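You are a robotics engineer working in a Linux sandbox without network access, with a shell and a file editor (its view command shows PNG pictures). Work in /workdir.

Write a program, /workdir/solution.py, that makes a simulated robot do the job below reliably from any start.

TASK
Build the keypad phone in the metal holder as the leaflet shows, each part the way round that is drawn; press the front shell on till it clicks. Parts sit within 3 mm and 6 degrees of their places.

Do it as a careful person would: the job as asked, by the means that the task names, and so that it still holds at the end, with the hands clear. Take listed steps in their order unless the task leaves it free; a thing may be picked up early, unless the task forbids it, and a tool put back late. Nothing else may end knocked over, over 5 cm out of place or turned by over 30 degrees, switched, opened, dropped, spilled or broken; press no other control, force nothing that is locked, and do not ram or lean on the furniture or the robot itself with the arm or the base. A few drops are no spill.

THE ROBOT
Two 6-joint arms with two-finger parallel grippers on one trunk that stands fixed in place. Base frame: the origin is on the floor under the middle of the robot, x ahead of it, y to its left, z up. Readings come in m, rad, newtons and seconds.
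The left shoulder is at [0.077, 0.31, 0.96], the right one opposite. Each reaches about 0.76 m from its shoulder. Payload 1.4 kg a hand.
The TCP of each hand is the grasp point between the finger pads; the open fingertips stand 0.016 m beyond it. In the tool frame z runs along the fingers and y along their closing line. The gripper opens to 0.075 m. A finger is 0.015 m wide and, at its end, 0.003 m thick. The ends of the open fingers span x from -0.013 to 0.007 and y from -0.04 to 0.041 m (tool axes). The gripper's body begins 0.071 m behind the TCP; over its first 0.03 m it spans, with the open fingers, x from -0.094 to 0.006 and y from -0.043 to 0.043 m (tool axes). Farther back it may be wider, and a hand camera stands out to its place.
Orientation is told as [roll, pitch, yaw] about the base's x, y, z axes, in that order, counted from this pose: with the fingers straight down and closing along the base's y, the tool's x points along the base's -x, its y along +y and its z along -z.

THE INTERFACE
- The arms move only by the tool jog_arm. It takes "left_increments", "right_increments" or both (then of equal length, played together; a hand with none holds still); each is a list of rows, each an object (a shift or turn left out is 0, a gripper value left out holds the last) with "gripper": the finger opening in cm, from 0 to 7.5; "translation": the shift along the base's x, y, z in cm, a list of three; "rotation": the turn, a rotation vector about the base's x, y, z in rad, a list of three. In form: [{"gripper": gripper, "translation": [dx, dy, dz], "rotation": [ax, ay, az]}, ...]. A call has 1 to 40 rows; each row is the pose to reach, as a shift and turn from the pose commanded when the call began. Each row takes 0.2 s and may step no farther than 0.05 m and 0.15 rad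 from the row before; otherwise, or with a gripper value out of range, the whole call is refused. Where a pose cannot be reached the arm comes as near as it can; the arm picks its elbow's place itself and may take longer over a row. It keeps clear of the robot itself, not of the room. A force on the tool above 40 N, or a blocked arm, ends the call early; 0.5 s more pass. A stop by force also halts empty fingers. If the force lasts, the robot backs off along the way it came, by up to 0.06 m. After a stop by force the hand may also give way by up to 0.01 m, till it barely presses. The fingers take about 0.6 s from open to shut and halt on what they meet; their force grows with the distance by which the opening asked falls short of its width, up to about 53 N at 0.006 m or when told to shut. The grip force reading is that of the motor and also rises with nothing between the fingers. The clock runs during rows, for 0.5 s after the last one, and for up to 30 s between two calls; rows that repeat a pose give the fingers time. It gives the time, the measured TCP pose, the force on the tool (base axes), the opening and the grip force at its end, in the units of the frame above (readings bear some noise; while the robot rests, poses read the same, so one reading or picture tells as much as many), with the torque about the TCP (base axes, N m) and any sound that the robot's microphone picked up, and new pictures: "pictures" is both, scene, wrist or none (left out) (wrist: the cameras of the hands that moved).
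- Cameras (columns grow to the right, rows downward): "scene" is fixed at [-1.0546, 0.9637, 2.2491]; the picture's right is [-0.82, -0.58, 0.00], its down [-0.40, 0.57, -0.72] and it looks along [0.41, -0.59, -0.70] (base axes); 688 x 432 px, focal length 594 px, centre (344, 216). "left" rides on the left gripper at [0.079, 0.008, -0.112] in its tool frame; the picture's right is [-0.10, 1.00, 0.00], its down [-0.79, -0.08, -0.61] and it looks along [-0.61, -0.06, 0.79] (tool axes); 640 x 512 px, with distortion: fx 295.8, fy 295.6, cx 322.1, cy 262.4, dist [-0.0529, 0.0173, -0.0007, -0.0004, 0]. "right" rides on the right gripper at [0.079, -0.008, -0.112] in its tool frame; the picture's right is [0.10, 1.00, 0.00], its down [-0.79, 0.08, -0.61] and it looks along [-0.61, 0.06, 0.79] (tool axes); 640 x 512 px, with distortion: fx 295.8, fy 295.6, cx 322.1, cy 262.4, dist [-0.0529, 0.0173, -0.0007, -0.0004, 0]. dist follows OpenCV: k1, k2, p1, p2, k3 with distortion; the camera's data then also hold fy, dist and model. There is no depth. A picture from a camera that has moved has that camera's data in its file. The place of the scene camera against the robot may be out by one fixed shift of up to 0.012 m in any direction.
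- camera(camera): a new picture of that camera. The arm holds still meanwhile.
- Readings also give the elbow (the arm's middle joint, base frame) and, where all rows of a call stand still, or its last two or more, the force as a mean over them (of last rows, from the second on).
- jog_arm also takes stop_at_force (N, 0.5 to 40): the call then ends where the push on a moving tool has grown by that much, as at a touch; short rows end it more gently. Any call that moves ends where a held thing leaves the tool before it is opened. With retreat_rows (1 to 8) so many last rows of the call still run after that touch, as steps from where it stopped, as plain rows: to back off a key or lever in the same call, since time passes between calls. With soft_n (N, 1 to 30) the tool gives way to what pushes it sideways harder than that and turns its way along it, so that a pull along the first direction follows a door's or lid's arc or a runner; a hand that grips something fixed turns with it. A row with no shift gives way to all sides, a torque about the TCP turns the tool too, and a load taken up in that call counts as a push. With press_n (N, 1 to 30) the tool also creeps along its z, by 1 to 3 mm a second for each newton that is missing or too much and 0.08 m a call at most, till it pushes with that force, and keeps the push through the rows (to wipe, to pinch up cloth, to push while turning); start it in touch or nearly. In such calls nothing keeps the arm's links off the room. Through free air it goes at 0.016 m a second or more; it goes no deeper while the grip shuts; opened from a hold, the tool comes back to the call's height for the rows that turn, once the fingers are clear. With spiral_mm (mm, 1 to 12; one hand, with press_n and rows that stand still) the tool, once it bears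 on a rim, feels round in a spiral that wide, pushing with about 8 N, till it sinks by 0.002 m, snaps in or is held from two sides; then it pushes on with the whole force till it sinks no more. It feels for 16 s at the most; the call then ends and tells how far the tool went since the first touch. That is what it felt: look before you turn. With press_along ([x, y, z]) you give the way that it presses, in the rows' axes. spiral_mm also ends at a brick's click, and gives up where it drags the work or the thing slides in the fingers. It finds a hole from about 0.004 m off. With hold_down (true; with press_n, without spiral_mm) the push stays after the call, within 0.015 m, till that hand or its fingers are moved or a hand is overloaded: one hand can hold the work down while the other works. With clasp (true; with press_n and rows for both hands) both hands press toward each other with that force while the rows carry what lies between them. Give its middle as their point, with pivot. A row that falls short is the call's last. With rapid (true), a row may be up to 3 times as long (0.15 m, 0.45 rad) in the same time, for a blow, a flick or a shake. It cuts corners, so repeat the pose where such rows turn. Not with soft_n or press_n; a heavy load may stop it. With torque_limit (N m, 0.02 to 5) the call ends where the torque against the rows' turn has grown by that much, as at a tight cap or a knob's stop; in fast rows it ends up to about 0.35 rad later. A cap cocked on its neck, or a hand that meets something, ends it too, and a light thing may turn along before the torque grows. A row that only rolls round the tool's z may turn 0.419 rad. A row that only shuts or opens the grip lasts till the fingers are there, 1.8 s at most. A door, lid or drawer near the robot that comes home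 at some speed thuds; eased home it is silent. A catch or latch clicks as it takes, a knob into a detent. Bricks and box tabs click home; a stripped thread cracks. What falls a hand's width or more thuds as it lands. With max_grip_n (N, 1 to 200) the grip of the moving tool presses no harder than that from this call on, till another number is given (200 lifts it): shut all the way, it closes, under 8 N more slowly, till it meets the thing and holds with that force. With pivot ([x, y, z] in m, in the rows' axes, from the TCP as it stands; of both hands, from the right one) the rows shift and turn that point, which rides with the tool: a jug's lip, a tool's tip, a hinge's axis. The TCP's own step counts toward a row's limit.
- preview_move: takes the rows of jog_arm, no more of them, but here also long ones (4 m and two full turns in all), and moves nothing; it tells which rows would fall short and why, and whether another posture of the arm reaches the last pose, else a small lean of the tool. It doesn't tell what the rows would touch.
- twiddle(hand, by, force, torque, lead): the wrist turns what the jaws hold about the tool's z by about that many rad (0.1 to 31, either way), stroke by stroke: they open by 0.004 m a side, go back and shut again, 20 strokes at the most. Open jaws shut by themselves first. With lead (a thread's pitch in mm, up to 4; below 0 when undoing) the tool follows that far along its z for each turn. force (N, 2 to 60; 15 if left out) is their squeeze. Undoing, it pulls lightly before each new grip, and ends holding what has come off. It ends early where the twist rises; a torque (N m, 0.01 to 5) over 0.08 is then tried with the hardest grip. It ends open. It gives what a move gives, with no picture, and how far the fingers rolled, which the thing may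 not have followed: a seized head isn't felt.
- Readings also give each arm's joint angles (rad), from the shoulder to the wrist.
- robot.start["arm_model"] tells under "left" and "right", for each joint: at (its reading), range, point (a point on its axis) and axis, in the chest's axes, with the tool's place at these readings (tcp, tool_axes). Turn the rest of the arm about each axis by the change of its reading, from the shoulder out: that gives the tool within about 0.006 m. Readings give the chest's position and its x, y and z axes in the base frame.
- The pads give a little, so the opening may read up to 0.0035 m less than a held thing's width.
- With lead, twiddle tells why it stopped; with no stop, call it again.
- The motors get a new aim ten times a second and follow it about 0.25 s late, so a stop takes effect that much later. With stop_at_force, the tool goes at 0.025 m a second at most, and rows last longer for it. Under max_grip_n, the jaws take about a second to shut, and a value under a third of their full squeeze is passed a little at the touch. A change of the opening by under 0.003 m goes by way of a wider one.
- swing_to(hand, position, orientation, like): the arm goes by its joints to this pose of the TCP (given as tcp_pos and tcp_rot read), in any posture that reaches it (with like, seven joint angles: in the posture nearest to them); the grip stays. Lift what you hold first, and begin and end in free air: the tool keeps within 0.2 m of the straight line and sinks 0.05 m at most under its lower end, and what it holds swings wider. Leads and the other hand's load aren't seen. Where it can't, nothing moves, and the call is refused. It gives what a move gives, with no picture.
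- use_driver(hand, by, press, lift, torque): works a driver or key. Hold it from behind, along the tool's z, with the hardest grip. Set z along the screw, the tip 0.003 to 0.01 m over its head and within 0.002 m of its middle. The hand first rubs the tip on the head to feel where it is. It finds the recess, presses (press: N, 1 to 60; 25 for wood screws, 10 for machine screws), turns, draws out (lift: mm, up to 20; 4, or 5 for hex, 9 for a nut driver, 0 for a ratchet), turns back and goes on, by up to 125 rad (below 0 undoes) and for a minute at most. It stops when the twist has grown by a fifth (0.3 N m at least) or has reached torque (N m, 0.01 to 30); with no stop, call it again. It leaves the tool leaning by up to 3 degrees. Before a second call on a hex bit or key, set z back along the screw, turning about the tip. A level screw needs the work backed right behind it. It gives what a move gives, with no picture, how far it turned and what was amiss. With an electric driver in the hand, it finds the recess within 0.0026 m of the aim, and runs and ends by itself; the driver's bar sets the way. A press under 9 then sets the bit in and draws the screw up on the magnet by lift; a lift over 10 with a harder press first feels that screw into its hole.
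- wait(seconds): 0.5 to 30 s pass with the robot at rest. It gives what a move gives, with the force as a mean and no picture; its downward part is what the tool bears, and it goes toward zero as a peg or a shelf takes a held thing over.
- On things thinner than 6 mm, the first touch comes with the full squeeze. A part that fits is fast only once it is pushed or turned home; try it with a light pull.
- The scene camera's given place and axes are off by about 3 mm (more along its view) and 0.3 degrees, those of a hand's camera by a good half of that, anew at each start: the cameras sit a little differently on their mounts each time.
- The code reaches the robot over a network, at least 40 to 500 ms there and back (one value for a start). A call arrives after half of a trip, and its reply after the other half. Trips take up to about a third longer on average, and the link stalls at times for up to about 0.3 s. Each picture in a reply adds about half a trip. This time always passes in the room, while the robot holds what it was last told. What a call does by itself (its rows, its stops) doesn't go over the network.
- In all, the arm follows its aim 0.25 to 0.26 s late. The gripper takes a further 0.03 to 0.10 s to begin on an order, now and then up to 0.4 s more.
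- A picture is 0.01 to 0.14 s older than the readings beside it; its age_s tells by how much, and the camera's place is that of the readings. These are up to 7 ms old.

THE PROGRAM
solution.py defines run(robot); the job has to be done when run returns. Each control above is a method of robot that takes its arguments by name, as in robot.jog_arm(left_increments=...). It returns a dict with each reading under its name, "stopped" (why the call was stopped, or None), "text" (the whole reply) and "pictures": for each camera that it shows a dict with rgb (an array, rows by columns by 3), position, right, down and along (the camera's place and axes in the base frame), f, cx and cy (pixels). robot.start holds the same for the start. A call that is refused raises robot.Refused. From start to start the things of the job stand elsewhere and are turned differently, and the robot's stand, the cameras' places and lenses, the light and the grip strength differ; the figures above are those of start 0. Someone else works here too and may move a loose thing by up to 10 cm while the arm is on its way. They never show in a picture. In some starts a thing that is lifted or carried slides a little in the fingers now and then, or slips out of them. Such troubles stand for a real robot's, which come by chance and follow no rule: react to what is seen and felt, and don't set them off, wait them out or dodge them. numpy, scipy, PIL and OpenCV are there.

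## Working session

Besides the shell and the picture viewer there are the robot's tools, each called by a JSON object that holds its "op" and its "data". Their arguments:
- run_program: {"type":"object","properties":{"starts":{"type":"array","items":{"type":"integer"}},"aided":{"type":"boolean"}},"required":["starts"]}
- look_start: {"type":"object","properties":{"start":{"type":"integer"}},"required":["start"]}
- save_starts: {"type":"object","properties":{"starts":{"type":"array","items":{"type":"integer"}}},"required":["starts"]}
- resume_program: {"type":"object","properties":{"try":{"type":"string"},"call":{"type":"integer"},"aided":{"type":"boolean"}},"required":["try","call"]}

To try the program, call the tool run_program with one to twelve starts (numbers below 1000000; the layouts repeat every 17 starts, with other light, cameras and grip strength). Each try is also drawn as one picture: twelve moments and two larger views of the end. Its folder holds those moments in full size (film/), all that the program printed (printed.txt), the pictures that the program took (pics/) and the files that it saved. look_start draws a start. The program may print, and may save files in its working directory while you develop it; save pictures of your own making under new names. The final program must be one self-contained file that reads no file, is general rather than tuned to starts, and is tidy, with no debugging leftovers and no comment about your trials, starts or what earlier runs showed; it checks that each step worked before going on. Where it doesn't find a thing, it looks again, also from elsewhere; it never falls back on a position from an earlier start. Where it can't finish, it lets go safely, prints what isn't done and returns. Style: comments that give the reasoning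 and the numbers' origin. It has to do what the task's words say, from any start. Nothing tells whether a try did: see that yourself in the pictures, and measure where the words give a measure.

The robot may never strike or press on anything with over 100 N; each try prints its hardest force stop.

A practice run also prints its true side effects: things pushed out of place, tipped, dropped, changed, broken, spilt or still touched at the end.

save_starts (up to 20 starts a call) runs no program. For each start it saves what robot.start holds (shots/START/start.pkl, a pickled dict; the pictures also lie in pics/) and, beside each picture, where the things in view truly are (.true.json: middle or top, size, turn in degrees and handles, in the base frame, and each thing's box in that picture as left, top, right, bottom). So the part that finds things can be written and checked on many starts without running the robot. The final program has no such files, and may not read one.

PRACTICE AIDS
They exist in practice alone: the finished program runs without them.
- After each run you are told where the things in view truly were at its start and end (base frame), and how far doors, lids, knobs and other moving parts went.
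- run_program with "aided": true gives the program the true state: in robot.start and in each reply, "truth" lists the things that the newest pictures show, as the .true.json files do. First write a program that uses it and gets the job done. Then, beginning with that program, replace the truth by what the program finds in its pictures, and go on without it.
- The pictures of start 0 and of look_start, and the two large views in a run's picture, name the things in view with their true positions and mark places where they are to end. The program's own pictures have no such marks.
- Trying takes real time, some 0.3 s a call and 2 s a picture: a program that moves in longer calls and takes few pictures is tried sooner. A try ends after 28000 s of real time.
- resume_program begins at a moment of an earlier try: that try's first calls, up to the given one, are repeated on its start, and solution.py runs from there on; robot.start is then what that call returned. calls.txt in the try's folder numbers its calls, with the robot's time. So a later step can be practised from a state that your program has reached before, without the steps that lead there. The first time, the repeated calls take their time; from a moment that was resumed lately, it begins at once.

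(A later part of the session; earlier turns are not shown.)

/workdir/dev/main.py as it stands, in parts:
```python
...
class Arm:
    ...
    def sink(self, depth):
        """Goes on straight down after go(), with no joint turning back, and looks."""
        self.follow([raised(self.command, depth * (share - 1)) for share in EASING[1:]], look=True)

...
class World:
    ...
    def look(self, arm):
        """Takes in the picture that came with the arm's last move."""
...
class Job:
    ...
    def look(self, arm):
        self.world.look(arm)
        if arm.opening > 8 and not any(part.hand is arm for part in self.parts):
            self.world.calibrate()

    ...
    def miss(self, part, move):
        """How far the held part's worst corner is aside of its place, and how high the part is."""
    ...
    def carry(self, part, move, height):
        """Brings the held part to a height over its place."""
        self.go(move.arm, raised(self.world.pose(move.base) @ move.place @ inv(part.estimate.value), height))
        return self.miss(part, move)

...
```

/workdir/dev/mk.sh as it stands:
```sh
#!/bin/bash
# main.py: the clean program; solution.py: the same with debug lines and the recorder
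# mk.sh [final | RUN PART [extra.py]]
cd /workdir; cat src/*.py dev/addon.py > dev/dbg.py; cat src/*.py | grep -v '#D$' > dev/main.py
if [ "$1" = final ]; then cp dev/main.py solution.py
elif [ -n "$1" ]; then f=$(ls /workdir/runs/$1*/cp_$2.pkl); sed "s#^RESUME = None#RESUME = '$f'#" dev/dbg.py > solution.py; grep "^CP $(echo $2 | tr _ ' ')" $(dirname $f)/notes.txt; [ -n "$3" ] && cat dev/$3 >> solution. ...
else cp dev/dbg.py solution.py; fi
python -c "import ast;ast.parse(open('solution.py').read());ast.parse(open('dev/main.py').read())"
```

View /tmp/a.png

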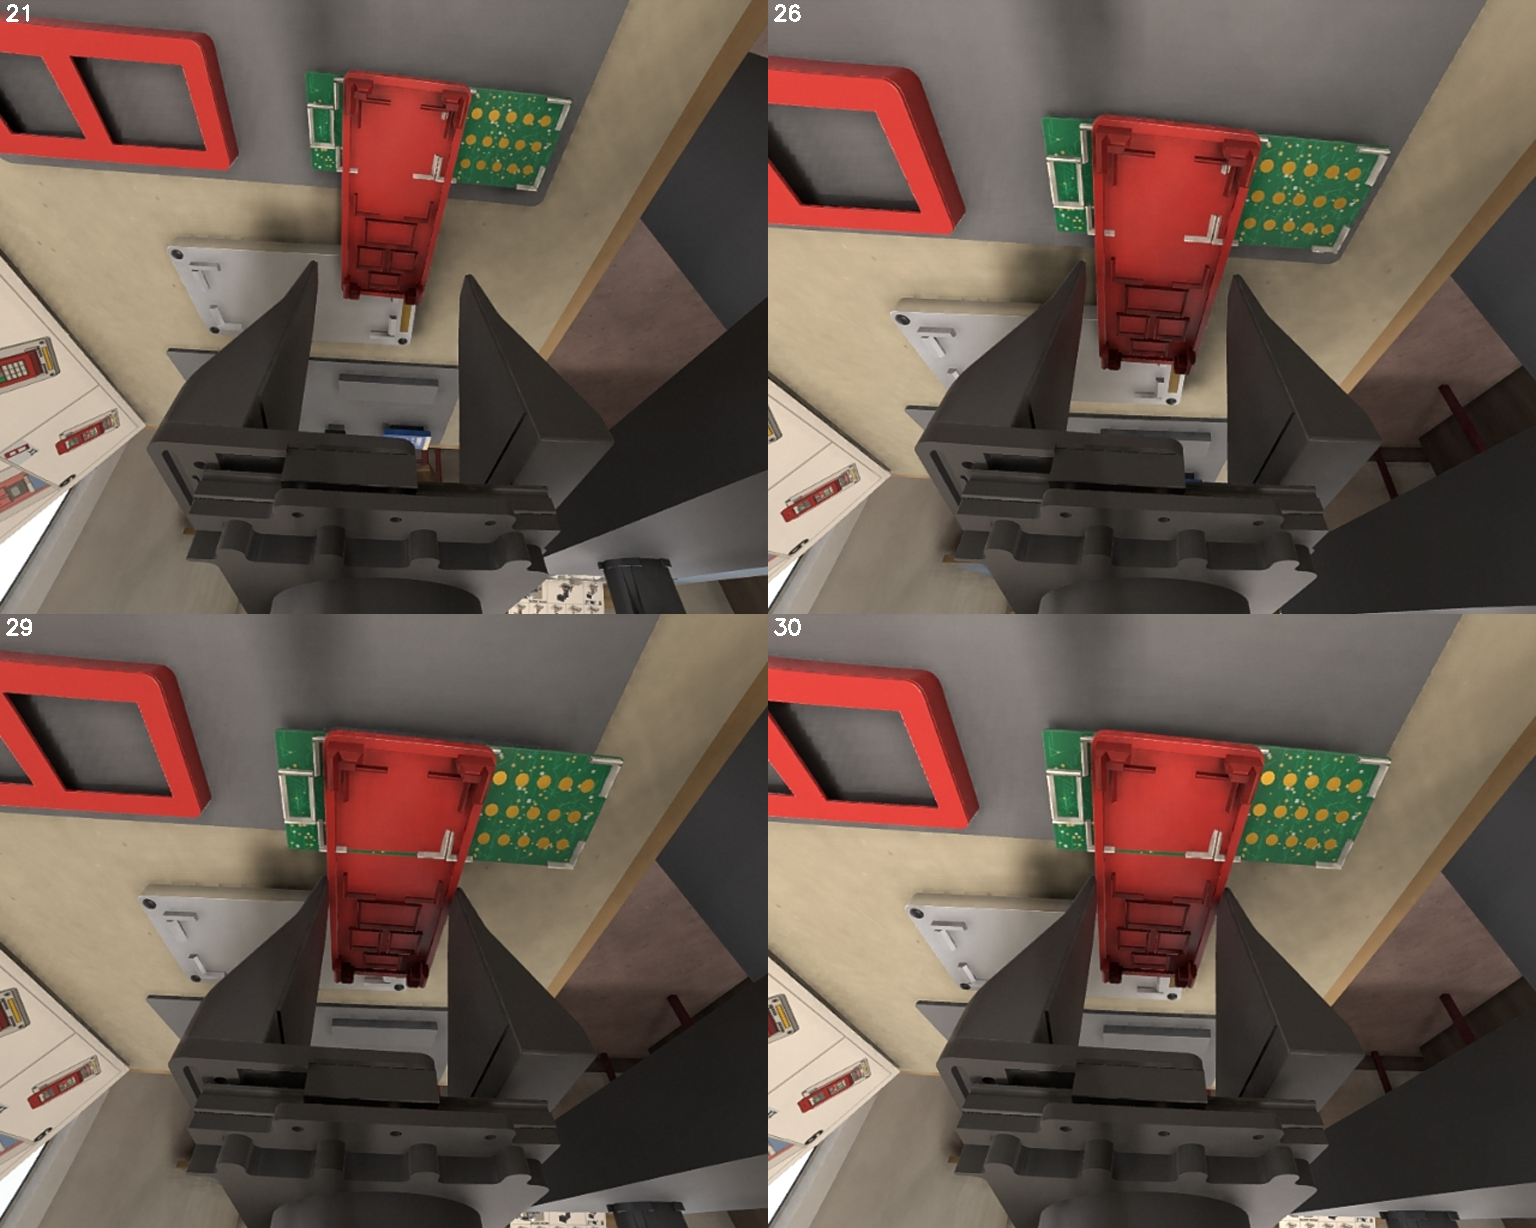

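```bash
cd /workdir/dev && cat x_lib.py | cut -c1-240; for f in x_e.py x_e1.py x_e2.py x_e3.py x_e4.py x_peel2.py; do echo "------ $f"; cat $f | cut -c1-200; done; ls -la --time-style=+%H:%M x_*.py | awk '{print $6,$7}' | sort | tr '\n' ' '; ls ../runs | grep "^04[1-8]\|^05[0-2]" | tr '\n' ' '
```

```text
np.set_printoptions(precision=2, suppress=True, linewidth=200)
def setup(robot):
    job = restore(Job(robot)); w = job.world
    P = {p.name: p for p in job.parts}
    rear, board = P['rear shell'], P['main board']
    return job, w, w.arms[0], w.arms[1], rear, board
def rel(job):
    w = job.world; P = {p.name: p for p in job.parts}
    r = inv(w.pose(P['main board'])) @ w.pose(P['rear shell'])
    return f'shell in board {r[:3,3]} yaw {yaw_of(r)/DEGREE:.1f} normal {r[:2,2]/DEGREE} fits {[round(P[n].fit.share,2) if P[n].fit else None for n in ("rear shell","main board")]}'
def tips_at(x, y, z, yaw, lean, roll=0.0):
    """tool pose with the middle of the pads' ends (tool x = 2) at the point"""
    pose = flat(yaw=yaw * DEGREE) @ motion([0, 0, 0, roll * DEGREE, 0, 0]) @ hand_pose(0, 0, 0, 0, lean * DEGREE)
    tip = mapped(pose, FINGERTIP); mid = mapped(pose, np.array([2.0, 0, 17.3]))
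    return flat(x - mid[0], y - mid[1], z - tip[2]) @ pose
def settle(job, arm, thing, local, opening, heights=(45, 14, 7), tol=(1.3, 1.0, 0.5)):
    w = job.world
    for h in heights: job.go(arm, raised(w.pose(thing) @ local, h), opening)
    for k in range(7):
        job.go(arm, w.pose(thing) @ local, opening)
        miss = twist(inv(w.pose(thing) @ local) @ arm.tool()[0])[:3]
        if (np.abs(miss) < np.array(tol) * (1 + 0.15 * k)).all(): break
    print('settled', arm.side, k, miss)
def ft(arm): return f"{arm.side[0]} F {arm.reply[arm.side + '_ft_force']} T {arm.reply[arm.side + '_wrist_torque']} w {arm.opening:.1f} g {arm.reply[arm.side + '_finger_force']}"
def relook(job, arm, *parts):
    for p in parts: job.world.kalman.loosen(p.estimate, spread(1.5, 0.7, 2, 2))
    job.world.look(arm)
    for p in parts:
        if not p.fit: job.world.track(p, MOVED)
def shell_grip(job, rear, board, along, tip, lean=10):
    """arm, tool pose in the shell's axes"""
    w = job.world; best = None
    for arm in w.arms:
        for yaw in (90, -90):
            local = tips_at(0, along, tip, yaw, lean)
            j = arm.chain.inverse(raised(w.pose(rear) @ local, 20))
            if arm.chain.slack(j) > 0.15 and job.is_clear(arm, w.pose(rear) @ local):
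                score = min(j[2], 1.3) + min(arm.chain.slack(j), 0.6)
                if best is None or score > best[0]: best = score, arm, local
    return best[1:]
------ x_e.py

np.set_printoptions(precision=2, suppress=True, linewidth=200)
def setup(robot):
    job = restore(Job(robot)); w = job.world
    P = {p.name: p for p in job.parts}
    rear, board = P['rear shell'], P['main board']
    return job, w, w.arms[0], w.arms[1], rear, board
def rel(job):
    w = job.world; P = {p.name: p for p in job.parts}
    r = inv(w.pose(P['main board'])) @ w.pose(P['rear shell'])
    return f'shell in board {r[:3,3]} yaw {yaw_of(r)/DEGREE:.1f} normal {r[:2,2]/DEGREE} fits {[round(P[n].fit.share,2) if P[n].fit else None for n in ("rear shell","main board")]}'
def tips_at(x, y, z, yaw, lean, roll=0.0):
    """tool pose with the middle of the pads' ends (tool x = 2) at the point"""
    pose = flat(yaw=yaw * DEGREE) @ motion([0, 0, 0, roll * DEGREE, 0, 0]) @ hand_pose(0, 0, 0, 0, lean * DEGREE)
    tip = mapped(pose, FINGERTIP); mid = mapped(pose, np.array([2.0, 0, 17.3]))
    return flat(x - mid[0], y - mid[1], z - tip[2]) @ pose
def settle(job, arm, thing, local, opening, heights=(45, 14, 7), tol=(1.3, 1.0, 0.5)):
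    w = job.world
    for h in heights: job.go(arm, raised(w.pose(thing) @ local, h), opening)
    for k in range(7):
        job.go(arm, w.pose(thing) @ local, opening)
        miss = twist(inv(w.pose(thing) @ local) @ arm.tool()[0])[:3]
        if (np.abs(miss) < np.array(tol) * (1 + 0.15 * k)).all(): break
    print('settled', arm.side, k, miss)
def ft(arm): return f"{arm.side[0]} F {arm.reply[arm.side + '_ft_force']} T {arm.reply[arm.side + '_wrist_torque']} w {arm.opening:.1f} g {arm.reply[arm.side + '_finger_force']}"
def relook(job, arm, *parts):
    for p in parts: job.world.kalman.loosen(p.estimate, spread(1.5, 0.7, 2, 2))
    job.world.look(arm)
    for p in parts:
        if not p.fit: job.world.track(p, MOVED)
def shell_grip(job, rear, board, along, tip, lean=10):
    """arm, tool pose in the shell's axes"""
    w = job.world; best = None
    for arm in w.arms:
        for yaw in (90, -90):
            local = tips_at(0, along, tip, yaw, lean)
            j = arm.chain.inverse(raised(w.pose(rear) @ local, 20))
            if arm.chain.slack(j) > 0.15 and job.is_clear(arm, w.pose(rear) @ local):
                score = min(j[2], 1.3) + min(arm.chain.slack(j), 0.6)
                if best is None or score > best[0]: best = score, arm, local
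    return best[1:]
def both(job, rows, look=True):
    L, R = job.world.arms
    reply = job.robot.jog_arm(left_increments=[L.row(p) for p in rows[L]], right_increments=[R.row(p) for p in rows[R]], pictures='wrist')
    for arm in (L, R):
        arm.reply, arm.command, arm.reading = reply, rows[arm][-1], arm.read(reply); arm.opening = 1000 * reply[arm.side + '_grip_width']
    if reply['stopped'] or 'out of reach' in reply['text']: print(reply['text'][:300]); raise Failure('stop')
def _run(robot):
    job, w, L, R, rear, board = setup(robot)
    job.find(board, w.pose(rear)[:3, 3]); print(rel(job))
    over = inv(w.pose(board)) @ w.pose(rear); under = inv(over)
    side = np.sign(over[0, 3])          # the side of the board on which the shell sticks out
    A, B = R, L
    local = min((motion([0, 0, 0, 0, -side * ROLL_A * DEGREE, 0]) @ tips_at(0, GRIP_Y, -4, yaw, LEAN_A) for yaw in (90, -90)), key=lambda l: abs(A.chain.heading(w.pose(board) @ l)[1]))
    print('A clear', job.is_clear(A, w.pose(board) @ local))
    settle(job, A, board, local, 50)
    A.grip(0, max_grip_n=200)
    w.hand_over(board, A); w.centre(board, local)
    A.follow([A.command] * 2, look=True, wobble=0); relook(job, A, rear); print('gripped', ft(A), rel(job))
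    job.make_way = lambda arm: None
    end = -np.sign(under[1, 3])
    for lean in (42,):
        hold = tips_at(0, end * ALONG, TIP, -90 * end, lean)
        goal = w.pose(rear) @ hold
        ok = B.chain.slack(B.chain.inverse(goal)) > 0.1 and B.is_clear(raised(goal, -35))  or lean == 42
        print('B clear', lean, ok, round(B.chain.heading(goal)[1] / DEGREE))
        if ok: break
    else: return
    job.go(B, raised(flat(0, 50, 0) @ goal, 30), 61); job.go(B, raised(flat(0, 32, 0) @ goal, 20), 61); job.go(B, raised(flat(0, 15, 0) @ goal, 15), 61)
    settle(job, B, rear, hold, 61, heights=(10,))
    B.grip(0, max_grip_n=200); print('B', ft(B), 'n', robot.n)
    pivot = w.pose(board) @ flat(side * 20.35, over[1, 3], 1)
    pa = inv(A.tool()[0]) @ pivot; sa, sb, ra, rb = A.command, B.command, A.reading, B.reading
    def poses(roll, ha, hb):
        return raised(sa @ pa @ motion([0, 0, 0, 0, -side * roll * DEGREE, 0]) @ inv(pa), ha), raised(sb, hb)
    for a, b in itertools.pairwise(STAGES):
        rows = [poses(*s) for s in np.linspace(a, b, 6)[1:]]
        both(job, {A: [r[0] for r in rows], B: [r[1] for r in rows]})
        e = twist(inv(ra @ pa) @ A.reading @ pa)
        print(robot.n, b, ft(A), 'edge', e[:3].round(1), (e[3:] / DEGREE).round(1), '\n    ', ft(B), (B.reading - rb)[:3, 3].round(1))
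GRIP_Y, LEAN_A, ALONG, TIP = -25, 10, 54, 4
STAGES = [(0, 0, 0), (0, 20, 20), (8, 26, 20), (16, 32, 18), (24, 36, 16), (32, 40, 14), (40, 44, 12), (20, 30, 20)]
ROLL_A = 5
------ x_e1.py
def _run(robot):
    job, w, L, R, rear, board = setup(robot)
    print(board.known, rear.known)
    job.find(board, np.array([290, -87, 752.]))
    print(rel(job))
    arm = R
    local = tips_at(0, 22, 0.9, 0, 10, roll=-3.5)
    local = tips_at(0, 22, 0.6, 90 - 90, 10)
    local = flat(0, 22, 0.4) @ motion([0, 0, 0, -3.5 * DEGREE, 0, 0]) @ tips_at(0, 0, 0, 180, 10)
    print('clear', job.is_clear(arm, w.pose(board) @ local))
    settle(job, arm, board, local, 75)
    print(rel(job))
    for force in (15, 30, 200):
        arm.grip(0, max_grip_n=force)
        for k in range(3):
            arm.follow([arm.command] * (3 if k == 0 else 25), 0, look=True, wobble=0); relook(job, arm, rear, board)
            print(robot.n, force, arm.reply['time'], ft(arm), rel(job))
------ x_e2.py
def _run(robot):
    job, w, L, R, rear, board = setup(robot)
    job.find(board, w.pose(rear)[:3, 3])
    print(rel(job))
    under = inv(w.pose(rear)) @ w.pose(board)
    side = np.sign(under[0, 3])
    arm, local = shell_grip(job, rear, board, ALONG, TIP, LEAN)
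    settle(job, arm, rear, local, 61)
    print(rel(job))
    arm.grip(0, max_grip_n=200)
    w.hand_over(rear, arm); w.centre(rear, local)
    arm.follow([arm.command] * 2, look=True, wobble=0); relook(job, arm, board); print('gripped', ft(arm), rel(job))
    edge = inv(arm.tool()[0]) @ w.pose(rear) @ flat(side * 26)
    along = w.pose(board)[:3, 1]
    start, r0 = arm.command, arm.reading
    def pose(roll, shift, h):
        p = raised(start @ edge @ motion([0, 0, 0, 0, side * roll * DEGREE, 0]) @ inv(edge), h); p[:3, 3] += along * shift; return p
    for a, b in itertools.pairwise(STAGES):
        before = inv(arm.tool()[0]) @ w.pose(board)
        try: arm.follow([pose(*s) for s in np.linspace(a, b, 6)[1:]], look=True)
        except Stopped as e: print(e); break
        w.kalman.reset(board.estimate, arm.tool()[0] @ before, spread(2, 2, 4, 2)); w.kalman.loosen(rear.estimate, spread(.5, .5, 1, .5))
        w.look(arm)
        e = twist(inv(r0 @ edge) @ arm.reading @ edge)
        print(robot.n, b, ft(arm), 'edge', e[:3].round(1), (e[3:] / DEGREE).round(1), rel(job))
ALONG, TIP, LEAN = -53, 5, 10
STAGES = [(0, 0, 0), (0, 0, 18), (22, 22, 24), (22, 22, 10), (24, 22, 0), (26, 22, -10), (28, 22, -20), (30, 22, -28), (32, 22, -34), (22, 22, 25)]
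------ x_e3.py
def _run(robot):
    job, w, L, R, rear, board = setup(robot)
    job.find(board, w.pose(rear)[:3, 3])
    print(rel(job))
    over = inv(w.pose(board)) @ w.pose(rear)
    end = max((np.array([-14, s * 43, 1.2]) for s in (-1, 1)), key=lambda p: abs(mapped(over, p)[0]))
    side = np.sign(mapped(over, end)[0])
    A, B = (R, L) if side < 0 else (L, R)
    local = tips_at(0, GRIP_Y, -3, 90, LEAN)
    print('A clear', job.is_clear(A, w.pose(board) @ local))
    settle(job, A, board, local, 50)
    A.grip(0, max_grip_n=200)
    w.hand_over(board, A); w.centre(board, local)
    A.follow([A.command] * 2, look=True, wobble=0); relook(job, A, rear); print('gripped', ft(A), rel(job))
    job.make_way = lambda arm: None
    point = mapped(w.pose(rear), end); print('point on board', mapped(over, end))
    for roll in (25, 30, 35, 40):
        goal = tips_at(*point, 0, LEAN, roll * side)
        ok = B.chain.slack(B.chain.inverse(goal)) > 0.1 and B.is_clear(goal)
        print('B clear', roll, ok)
        if ok: break
    else: return
    hold = inv(w.pose(rear)) @ goal
    for h in (40, 12, 6): job.go(B, raised(w.pose(rear) @ hold, h), 0)
    B.sink(PRESS + 6); print('pressed', ft(B))
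    A.follow([A.command] * 2, look=True, wobble=0); relook(job, A, rear); print(ft(A), rel(job))
    pivot = inv(A.tool()[0]) @ w.pose(board) @ flat(side * 20.35)
    start, r0 = A.command, A.reading
    def pose(roll, h): return raised(start @ pivot @ motion([0, 0, 0, 0, -side * roll * DEGREE, 0]) @ inv(pivot), h)
    for a, b in itertools.pairwise(STAGES):
        before = inv(A.tool()[0]) @ w.pose(rear)
        try: A.follow([pose(*s) for s in np.linspace(a, b, 6)[1:]], look=True)
        except Stopped as e: print(e); break
        e = twist(inv(r0 @ pivot) @ A.reading @ pivot)
        w.kalman.reset(rear.estimate, A.tool()[0] @ before, spread(1, 3, 4, 1)); w.kalman.loosen(board.estimate, spread(.5, .5, 3, .5))
        w.look(A)
        print(robot.n, b, ft(A), 'B', A.reply[B.side + '_ft_force'], 'edge', e[:3].round(1), (e[3:] / DEGREE).round(1), rel(job))
GRIP_Y, LEAN, PRESS = -25, 10, 45
STAGES = [(0, 0), (0, 12), (4, 22), (8, 30), (12, 36), (16, 42), (20, 46), (24, 50), (28, 52), (32, 54), (16, 40), (0, 12), (0, 0)]
------ x_e4.py
def tilted(point, yaw, toward, angle):
    axis = np.cross([0, 0, 1], toward)
    pose = motion(np.r_[0, 0, 0, axis * angle * DEGREE]) @ hand_pose(0, 0, 0, yaw * DEGREE, 0)
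    return flat(*(point - mapped(pose, np.array([0.5, 0, 17.3])))) @ pose
def _run(robot):
    job, w, L, R, rear, board = setup(robot)
    job.find(board, w.pose(rear)[:3, 3])
    print(rel(job))
    under = inv(w.pose(rear)) @ w.pose(board)
    side = np.sign(under[0, 3])
    A, local = shell_grip(job, rear, board, ALONG, TIP, LEAN)
    B = L if A is R else R
    settle(job, A, rear, local, 61)
    A.grip(0, max_grip_n=200)
    w.hand_over(rear, A); w.centre(rear, local)
    A.follow([A.command] * 2, look=True, wobble=0); relook(job, A, board); print('gripped', ft(A), rel(job))
    job.make_way = lambda arm: None
    point = mapped(w.pose(board), np.array(POINT))
    toward = point - A.tool()[0][:3, 3]; toward[2] = 0; toward /= norm(toward)
    found = None
    for angle in (45,):
        for swing in (0, 45, -45):
            t = flat(yaw=swing * DEGREE)[:3, :3] @ toward
            for yaw in (math.atan2(t[1], t[0]) / DEGREE + d for d in (90, -90, 180, 135, -135)):
                goal = tilted(point, yaw, t, angle)
                if found is None and B.chain.slack(B.chain.inverse(goal)) > 0.1 and B.chain.slack(B.chain.inverse(raised(goal, 55))) > 0.1 and B.is_clear(goal):
                    found = goal; print('B', B.side, angle, swing, round(yaw), robot.n)
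    if found is None: print('none', robot.n); return
    hold = inv(w.pose(board)) @ found
    for h in (40, 12, 6): job.go(B, raised(w.pose(board) @ hold, h), 0)
    B.sink(PRESS + 6); print('pressed', ft(B))
    pivot = inv(A.tool()[0]) @ w.pose(rear) @ flat(0, ALONG, 0)
    start, r0 = A.command, A.reading
    def pose(roll, h): return raised(start @ pivot @ motion([0, 0, 0, 0, -side * roll * DEGREE, 0]) @ inv(pivot), h)
    for a, b in itertools.pairwise(STAGES):
        try: A.follow([pose(*s) for s in np.linspace(a, b, 6)[1:]], look=True)
        except Stopped as e: print(e); break
        e = twist(inv(r0 @ pivot) @ A.reading @ pivot)
        print(robot.n, b, ft(A), 'B', A.reply[B.side + '_ft_force'], 'edge', e[:3].round(1), (e[3:] / DEGREE).round(1))
ALONG, TIP, LEAN, PRESS, POINT = -53, 5, 10, 40, (8, -38, 1.25)
STAGES = [(0, 0), (0, 12), (2, 20), (4, 28), (6, 36), (8, 44), (10, 50), (0, 20)]
------ x_peel2.py

np.set_printoptions(precision=2, suppress=True, linewidth=200)
def peel(self, part, under):
    arm, world = part.hand, self.world
    rel = inv(world.pose(part)) @ world.pose(under); print('under at', rel[:3, 3].round(1), round(yaw_of(rel) / DEGREE), 'tip at', mapped(inv(part.estimate.value), FINGERTIP))
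    side = np.sign(rel[0, 3])
    edge = inv(arm.tool()[0]) @ world.pose(part) @ flat(side * part.shape.size[0] / 2)
    arm.follow([arm.command] * 4, 0, max_grip_n=200)
    start, r0 = arm.command, arm.reading
    for a, b in itertools.pairwise(STAGES):
        arm.follow([raised(start @ edge @ motion([0, 0, 0, 0, side * roll * DEGREE, 0]) @ inv(edge), h) for roll, h in np.linspace(a, b, 5)[1:]], look=True)
        e = twist(inv(r0 @ edge) @ arm.reading @ edge)
        print(f"{self.robot.n} {b} {arm.reply[arm.side + '_ft_force']} {arm.reply[arm.side + '_wrist_torque']} {arm.opening:.1f} edge {e[:3].round(1)} {(e[3:] / DEGREE).round(1)}")
    Job.withdraw = lambda s: None
    raise Failure('stop')
Job.peel = peel
LIMIT = 0
STAGES = [(0, 0), (0, -10), (5, -16), (10, -22), (14, -28), (18, -32), (22, -34), (26, -34), (20, 0), (20, 16), (0, 28)]
00:25 x_pull.py 01:14 x_stop.py 01:52 x_upto.py 02:03 x_peel.py 06:02 x_plan.py 06:44 x_e1.py 06:56 x_e2.py 06:56 x_lib.py 07:04 x_e4.py 07:08 x_e3.py 09:35 x_e.py 09:35 x_two.py 10:04 x_only.py 10:11 x_peel2.py 10:41 x_tap.py 10:41 x_tap_.py 10:53 x_first.py 11:46 x_oldstrain.py 21:14 x_hyst.py 21:24 x_glide.py 041_start3 042_start37 043_start37 044_start37 045_start205 045_start211 045_start212 045_start213 045_start214 045_start215 045_start217 045_start218 046_start218 047_start33 048_start33 050_start235 051_start207 052_start220 
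```

```bash
cd /workdir/dev && cat x_tap.py | cut -c1-220; for r in 050_start235 051_start207 052_start220; do echo == $r; cut -d'|' -f1 ../runs/$r/notes.txt | grep -v "\] go \|found\|hover\|down\|\] at" | cut -c1-200 | head -24; done
```

```text
np.set_printoptions(precision=2, suppress=True, linewidth=200)
def setup(robot):
    job = restore(Job(robot)); w = job.world
    P = {p.name: p for p in job.parts}
    rear, board = P['rear shell'], P['main board']
    return job, w, w.arms[0], w.arms[1], rear, board
def rel(job):
    w = job.world; P = {p.name: p for p in job.parts}
    r = inv(w.pose(P['main board'])) @ w.pose(P['rear shell'])
    return f'shell in board {r[:3,3]} yaw {yaw_of(r)/DEGREE:.1f} normal {r[:2,2]/DEGREE} fits {[round(P[n].fit.share,2) if P[n].fit else None for n in ("rear shell","main board")]}'
def tips_at(x, y, z, yaw, lean, roll=0.0):
    """tool pose with the middle of the pads' ends (tool x = 2) at the point"""
    pose = flat(yaw=yaw * DEGREE) @ motion([0, 0, 0, roll * DEGREE, 0, 0]) @ hand_pose(0, 0, 0, 0, lean * DEGREE)
    tip = mapped(pose, FINGERTIP); mid = mapped(pose, np.array([2.0, 0, 17.3]))
    return flat(x - mid[0], y - mid[1], z - tip[2]) @ pose
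def settle(job, arm, thing, local, opening, heights=(45, 14, 7), tol=(1.3, 1.0, 0.5)):
    w = job.world
    for h in heights: job.go(arm, raised(w.pose(thing) @ local, h), opening)
    for k in range(7):
        job.go(arm, w.pose(thing) @ local, opening)
        miss = twist(inv(w.pose(thing) @ local) @ arm.tool()[0])[:3]
        if (np.abs(miss) < np.array(tol) * (1 + 0.15 * k)).all(): break
    print('settled', arm.side, k, miss)
def ft(arm): return f"{arm.side[0]} F {arm.reply[arm.side + '_ft_force']} T {arm.reply[arm.side + '_wrist_torque']} w {arm.opening:.1f} g {arm.reply[arm.side + '_finger_force']}"
def relook(job, arm, *parts):
    for p in parts: job.world.kalman.loosen(p.estimate, spread(1.5, 0.7, 2, 2))
    job.world.look(arm)
    for p in parts:
        if not p.fit: job.world.track(p, MOVED)
def shell_grip(job, rear, board, along, tip, lean=10):
    """arm, tool pose in the shell's axes"""
    w = job.world; best = None
    for arm in w.arms:
        for yaw in (90, -90):
            local = tips_at(0, along, tip, yaw, lean)
            j = arm.chain.inverse(raised(w.pose(rear) @ local, 20))
            if arm.chain.slack(j) > 0.15 and job.is_clear(arm, w.pose(rear) @ local):
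                score = min(j[2], 1.3) + min(arm.chain.slack(j), 0.6)
                if best is None or score > best[0]: best = score, arm, local
    return best[1:]
def _run(robot):
    job, w, L, R, rear, board = setup(robot)
    job.find(board, w.pose(rear)[:3, 3]); print(rel(job))
    over = inv(w.pose(rear)) @ w.pose(board)
    spots = [np.array([0, y, 1.25]) for y in (-30, 25)]
    spot = max(spots, key=lambda p: abs(mapped(over, p)[0]))
    print('spot in shell', mapped(over, spot))
    arm, goal = job.reach(mapped(w.pose(board), spot), FINGERTIP)
    hold = inv(w.pose(board)) @ goal
    for h in (40, 10, 4): job.go(arm, raised(w.pose(board) @ hold, h), 0); print(robot.n, rel(job))
    for depth in DEPTHS:
        miss = mapped(inv(w.pose(board)) @ arm.tool()[0], FINGERTIP) - spot
        arm.sink(miss[2] + depth); relook(job, arm, rear, board); print(robot.n, 'tap', depth, miss, ft(arm), rel(job))
        job.go(arm, raised(w.pose(board) @ hold, 4), 0)
    job.view(w.pose(rear)[:3, 3], 45, arm); relook(job, arm, rear, board); print(robot.n, rel(job))
DEPTHS = (2, 6)
== 050_start235
resumed 66.8 66.8 [ 0.3 -0.1 -0.3]
shell in board [-30.99  16.34   1.28] yaw -49.3 normal [ 0.87 -0.23] fits [None, None]
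spot in shell [55.34 -6.72  0.63]
18 shell in board [-30.99  16.34   1.29] yaw -49.3 normal [ 0.72 -0.31] fits [0.95, 0.94]
19 shell in board [-31.03  16.33   1.26] yaw -49.3 normal [ 0.64 -0.29] fits [0.9, 0.91]
20 shell in board [-31.04  16.33   1.22] yaw -49.3 normal [ 0.6  -0.27] fits [0.94, 0.93]
21 tap 2 [-0.1  -0.17  3.88] r F [1.1, -0.4, 1.5] T [0.0, 0.02, 0.02] w 0.0 g 44.1 shell in board [-31.12  17.32   1.78] yaw -48.7 normal [-3.85  0.13] fits [0.82, 0.93]
23 tap 6 [ 0.45 -0.1   4.07] r F [-1.4, -0.5, 6.3] T [-0.07, 0.01, -0.04] w 0.0 g 44.4 shell in board [-30.44  16.87   2.33] yaw -48.1 normal [-3.73  1.22] fits [0.88, 0.92]
26 shell in board [-30.99  16.14   2.15] yaw -49.5 normal [-5.15 -0.18] fits [0.97, 0.94]
== 051_start207
resumed 63.5 63.5 [ 0.  -0.2  0. ]
shell in board [-39.03  15.14   0.42] yaw 88.8 normal [-1.   -0.01] fits [None, None]
spot in shell [-44.28 -40.01   0.16]
20 shell in board [-38.96  15.2    0.3 ] yaw 88.7 normal [-1.09 -0.11] fits [0.93, 0.94]
21 shell in board [-38.95  15.21   0.2 ] yaw 88.6 normal [-1.17 -0.09] fits [1.0, 0.93]
22 shell in board [-38.94  15.24   0.13] yaw 88.6 normal [-1.22 -0.08] fits [0.99, 0.94]
23 tap 2 [ 0.31 -0.5   3.31] r F [-0.2, -1.2, 3.3] T [0.04, -0.08, -0.01] w 0.0 g 41.4 shell in board [-38.95  15.69  -3.07] yaw 88.8 normal [-7.03 -0.54] fits [0.96, 0.9]
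25 tap 6 [-1.44 -0.26  4.33] r F [-0.6, 0.3, 5.5] T [-0.01, -0.06, 0.02] w 0.0 g 41.4 shell in board [-38.74  15.8   -3.11] yaw 88.5 normal [-7.58 -0.78] fits [0.98, 0.9]
28 shell in board [-41.63  19.14  -3.18] yaw 95.6 normal [-6.51 -0.26] fits [0.55, None]
== 052_start220
resumed 69.9 69.9 [-0.1  0.   0. ]
shell in board [-20.58  30.5    0.62] yaw -87.5 normal [-0.18  0.06] fits [None, None]
spot in shell [61.32 17.97  0.51]
21 shell in board [-20.67  30.44   0.65] yaw -87.5 normal [-0.19  0.07] fits [0.92, 0.91]
22 shell in board [-20.76  30.42   0.77] yaw -87.4 normal [-0.12  0.02] fits [0.97, 0.97]
23 shell in board [-20.8  30.4   0.8] yaw -87.4 normal [-0.05  0.03] fits [0.89, 0.97]
24 tap 2 [0.32 0.68 3.97] r F [-1.4, -0.9, 1.7] T [-0.03, -0.02, 0.02] w 0.0 g 42.7 shell in board [-20.96  30.25   0.76] yaw -87.3 normal [-0.16  1.08] fits [0.97, 0.98]
26 tap 6 [-0.7  -0.13  4.52] r F [0.0, -1.2, 3.9] T [-0.03, 0.0, 0.02] w 0.0 g 42.8 shell in board [-20.82  30.53   0.96] yaw -86.4 normal [0.48 0.56] fits [0.98, 0.97]
29 shell in board [-20.55  30.44   1.11] yaw -86.6 normal [-0.75  0.2 ] fits [0.83, 0.93]
```

```bash
cd /workdir && cat > dev/x_snap.py <<'EOF'

_insert = Job.insert
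def _light(self, part, move):
    if part is not self.front: return _insert(self, part, move)
    hover = part.entry + 1.5
    self.carry(part, move, hover + 16); self.carry(part, move, hover + 4)
    for _ in range(8):
        aside, height = self.carry(part, move, hover)
        if aside < 0.7: break
    move.arm.sink(height - 4); self.look(move.arm); print('let go at', self.miss(part, move), move.arm.clicked)
Job.insert = _light
EOF
bash dev/mk.sh 054_start230 front_shell x_snap.py
```

```text
CP front shell call 313
```

{"op": "resume_program", "data": {"try": "054_start230", "call": 313}}

```text
start 230: the program ran to its end; ended at 1089 s after 30 calls; force stops 0; side effects: none; picture: runs/057_start230/film.png
truly, at the start (base frame, m): rear shell middle [0.462, -0.035, 0.759], turned -91.0 degrees; small battery middle [0.436, 0.175, 0.755], turned 92.0 degrees; loudspeaker middle [0.516, 0.178, 0.755], turned 2.0 degrees; rear camera middle [0.571, 0.179, 0.755], turned -88.0 degrees; torch module middle [0.589, 0.095, 0.755], turned 2.0 degrees; main board middle [0.406, -0.147, 0.754], turned -89.0 degrees; display module middle [0.387, -0.242, 0.754], turned 91.0 degrees; earpiece middle [0.462, -0.241, 0.754], turned -89.0 degrees; keypad middle [0.542, -0.239, 0.756], turned -89.0 degrees; front shell middle [0.561, -0.147, 0.75], turned -89.0 degrees; parts rest middle [0.487, -0.195, 0.746], turned -89.0 degrees; mended phone middle [0.455, -0.36, 0.748], turned -86.0 degrees; boxed charger middle [0.595, -0.36, 0.749], turned -95.0 degrees
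truly, at the end (base frame, m): rear shell middle [0.505, -0.02, 0.756], turned -90.0 degrees; small battery middle [0.482, -0.02, 0.755], turned -90.0 degrees; loudspeaker middle [0.52, -0.02, 0.755], turned 90.0 degrees; torch module middle [0.554, -0.019, 0.755], turned -90.0 degrees; display module middle [0.526, -0.019, 0.762], turned -90.0 degrees; keypad middle [0.476, -0.019, 0.764], turned -90.0 degrees; front shell middle [0.505, -0.02, 0.762], turned -90.0 degrees; brown mailer left front ear middle [0.376, -0.555, 0.741], turned to -0.0 degrees (shut 90.0, open 0.0); brown mailer left inner wall middle [0.455, -0.481, 0.741], turned to -0.0 degrees (shut 90.0, open 0.0); mended phone middle [0.455, -0.36, 0.748], turned -86.0 degrees; brown mailer left wall top middle [0.455, -0.513, 0.741], turned to -0.0 degrees (shut 90.0, open 0.0); brown mailer left outer wall middle [0.455, -0.545, 0.741], turned to -0.0 degrees (shut 90.0, open 0.0); brown mailer front wall middle [0.375, -0.665, 0.741], turned to 0.0 degrees (shut 90.0, open 0.0); brown mailer left back ear middle [0.534, -0.555, 0.741], turned to 0.0 degrees (shut 90.0, open 0.0); brown mailer middle [0.455, -0.665, 0.741], turned -90.0 degrees; parts rest middle [0.487, -0.195, 0.746], turned -89.0 degrees
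truly, parts that move: brown mailer left front ear turns from 90 (shut) to 0 (open) degrees: -0 at the start, -0 to -0 on the way, -0 at the end; brown mailer left inner wall turns from 90 (shut) to 0 (open) degrees: -0 at the start, -0 to -0 on the way, -0 at the end; brown mailer left wall top turns from 90 (shut) to 0 (open) degrees: -0 at the start, -0 to -0 on the way, -0 at the end; brown mailer left outer wall turns from 90 (shut) to 0 (open) degrees: -0 at the start, -0 to -0 on the way, -0 at the end; brown mailer front wall turns from 90 (shut) to 0 (open) degrees: 0 at the start, 0 to 0 on the way, 0 at the end; brown mailer left back ear turns from 90 (shut) to 0 (open) degrees: 0 at the start, 0 to 0 on the way, 0 at the end; brown mailer left lid wing turns from 90 (shut) to 0 (open) degrees: 0 at the start, 0 to 0 on the way, 0 at the end; brown mailer back wall turns from 90 (shut) to 0 (open) degrees: -0 at the start, -0 to -0 on the way, -0 at the end
resumed 989.4 989.4 [ 0.1 -0.1  0.1]
let go at (np.float64(0.6175599792886053), np.float64(6.3056179528744)) False
Trying again: the front shell is not where it was.
Giving up: the front shell is not where it was. Not done: pressing the front shell on.
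real seconds 105
```

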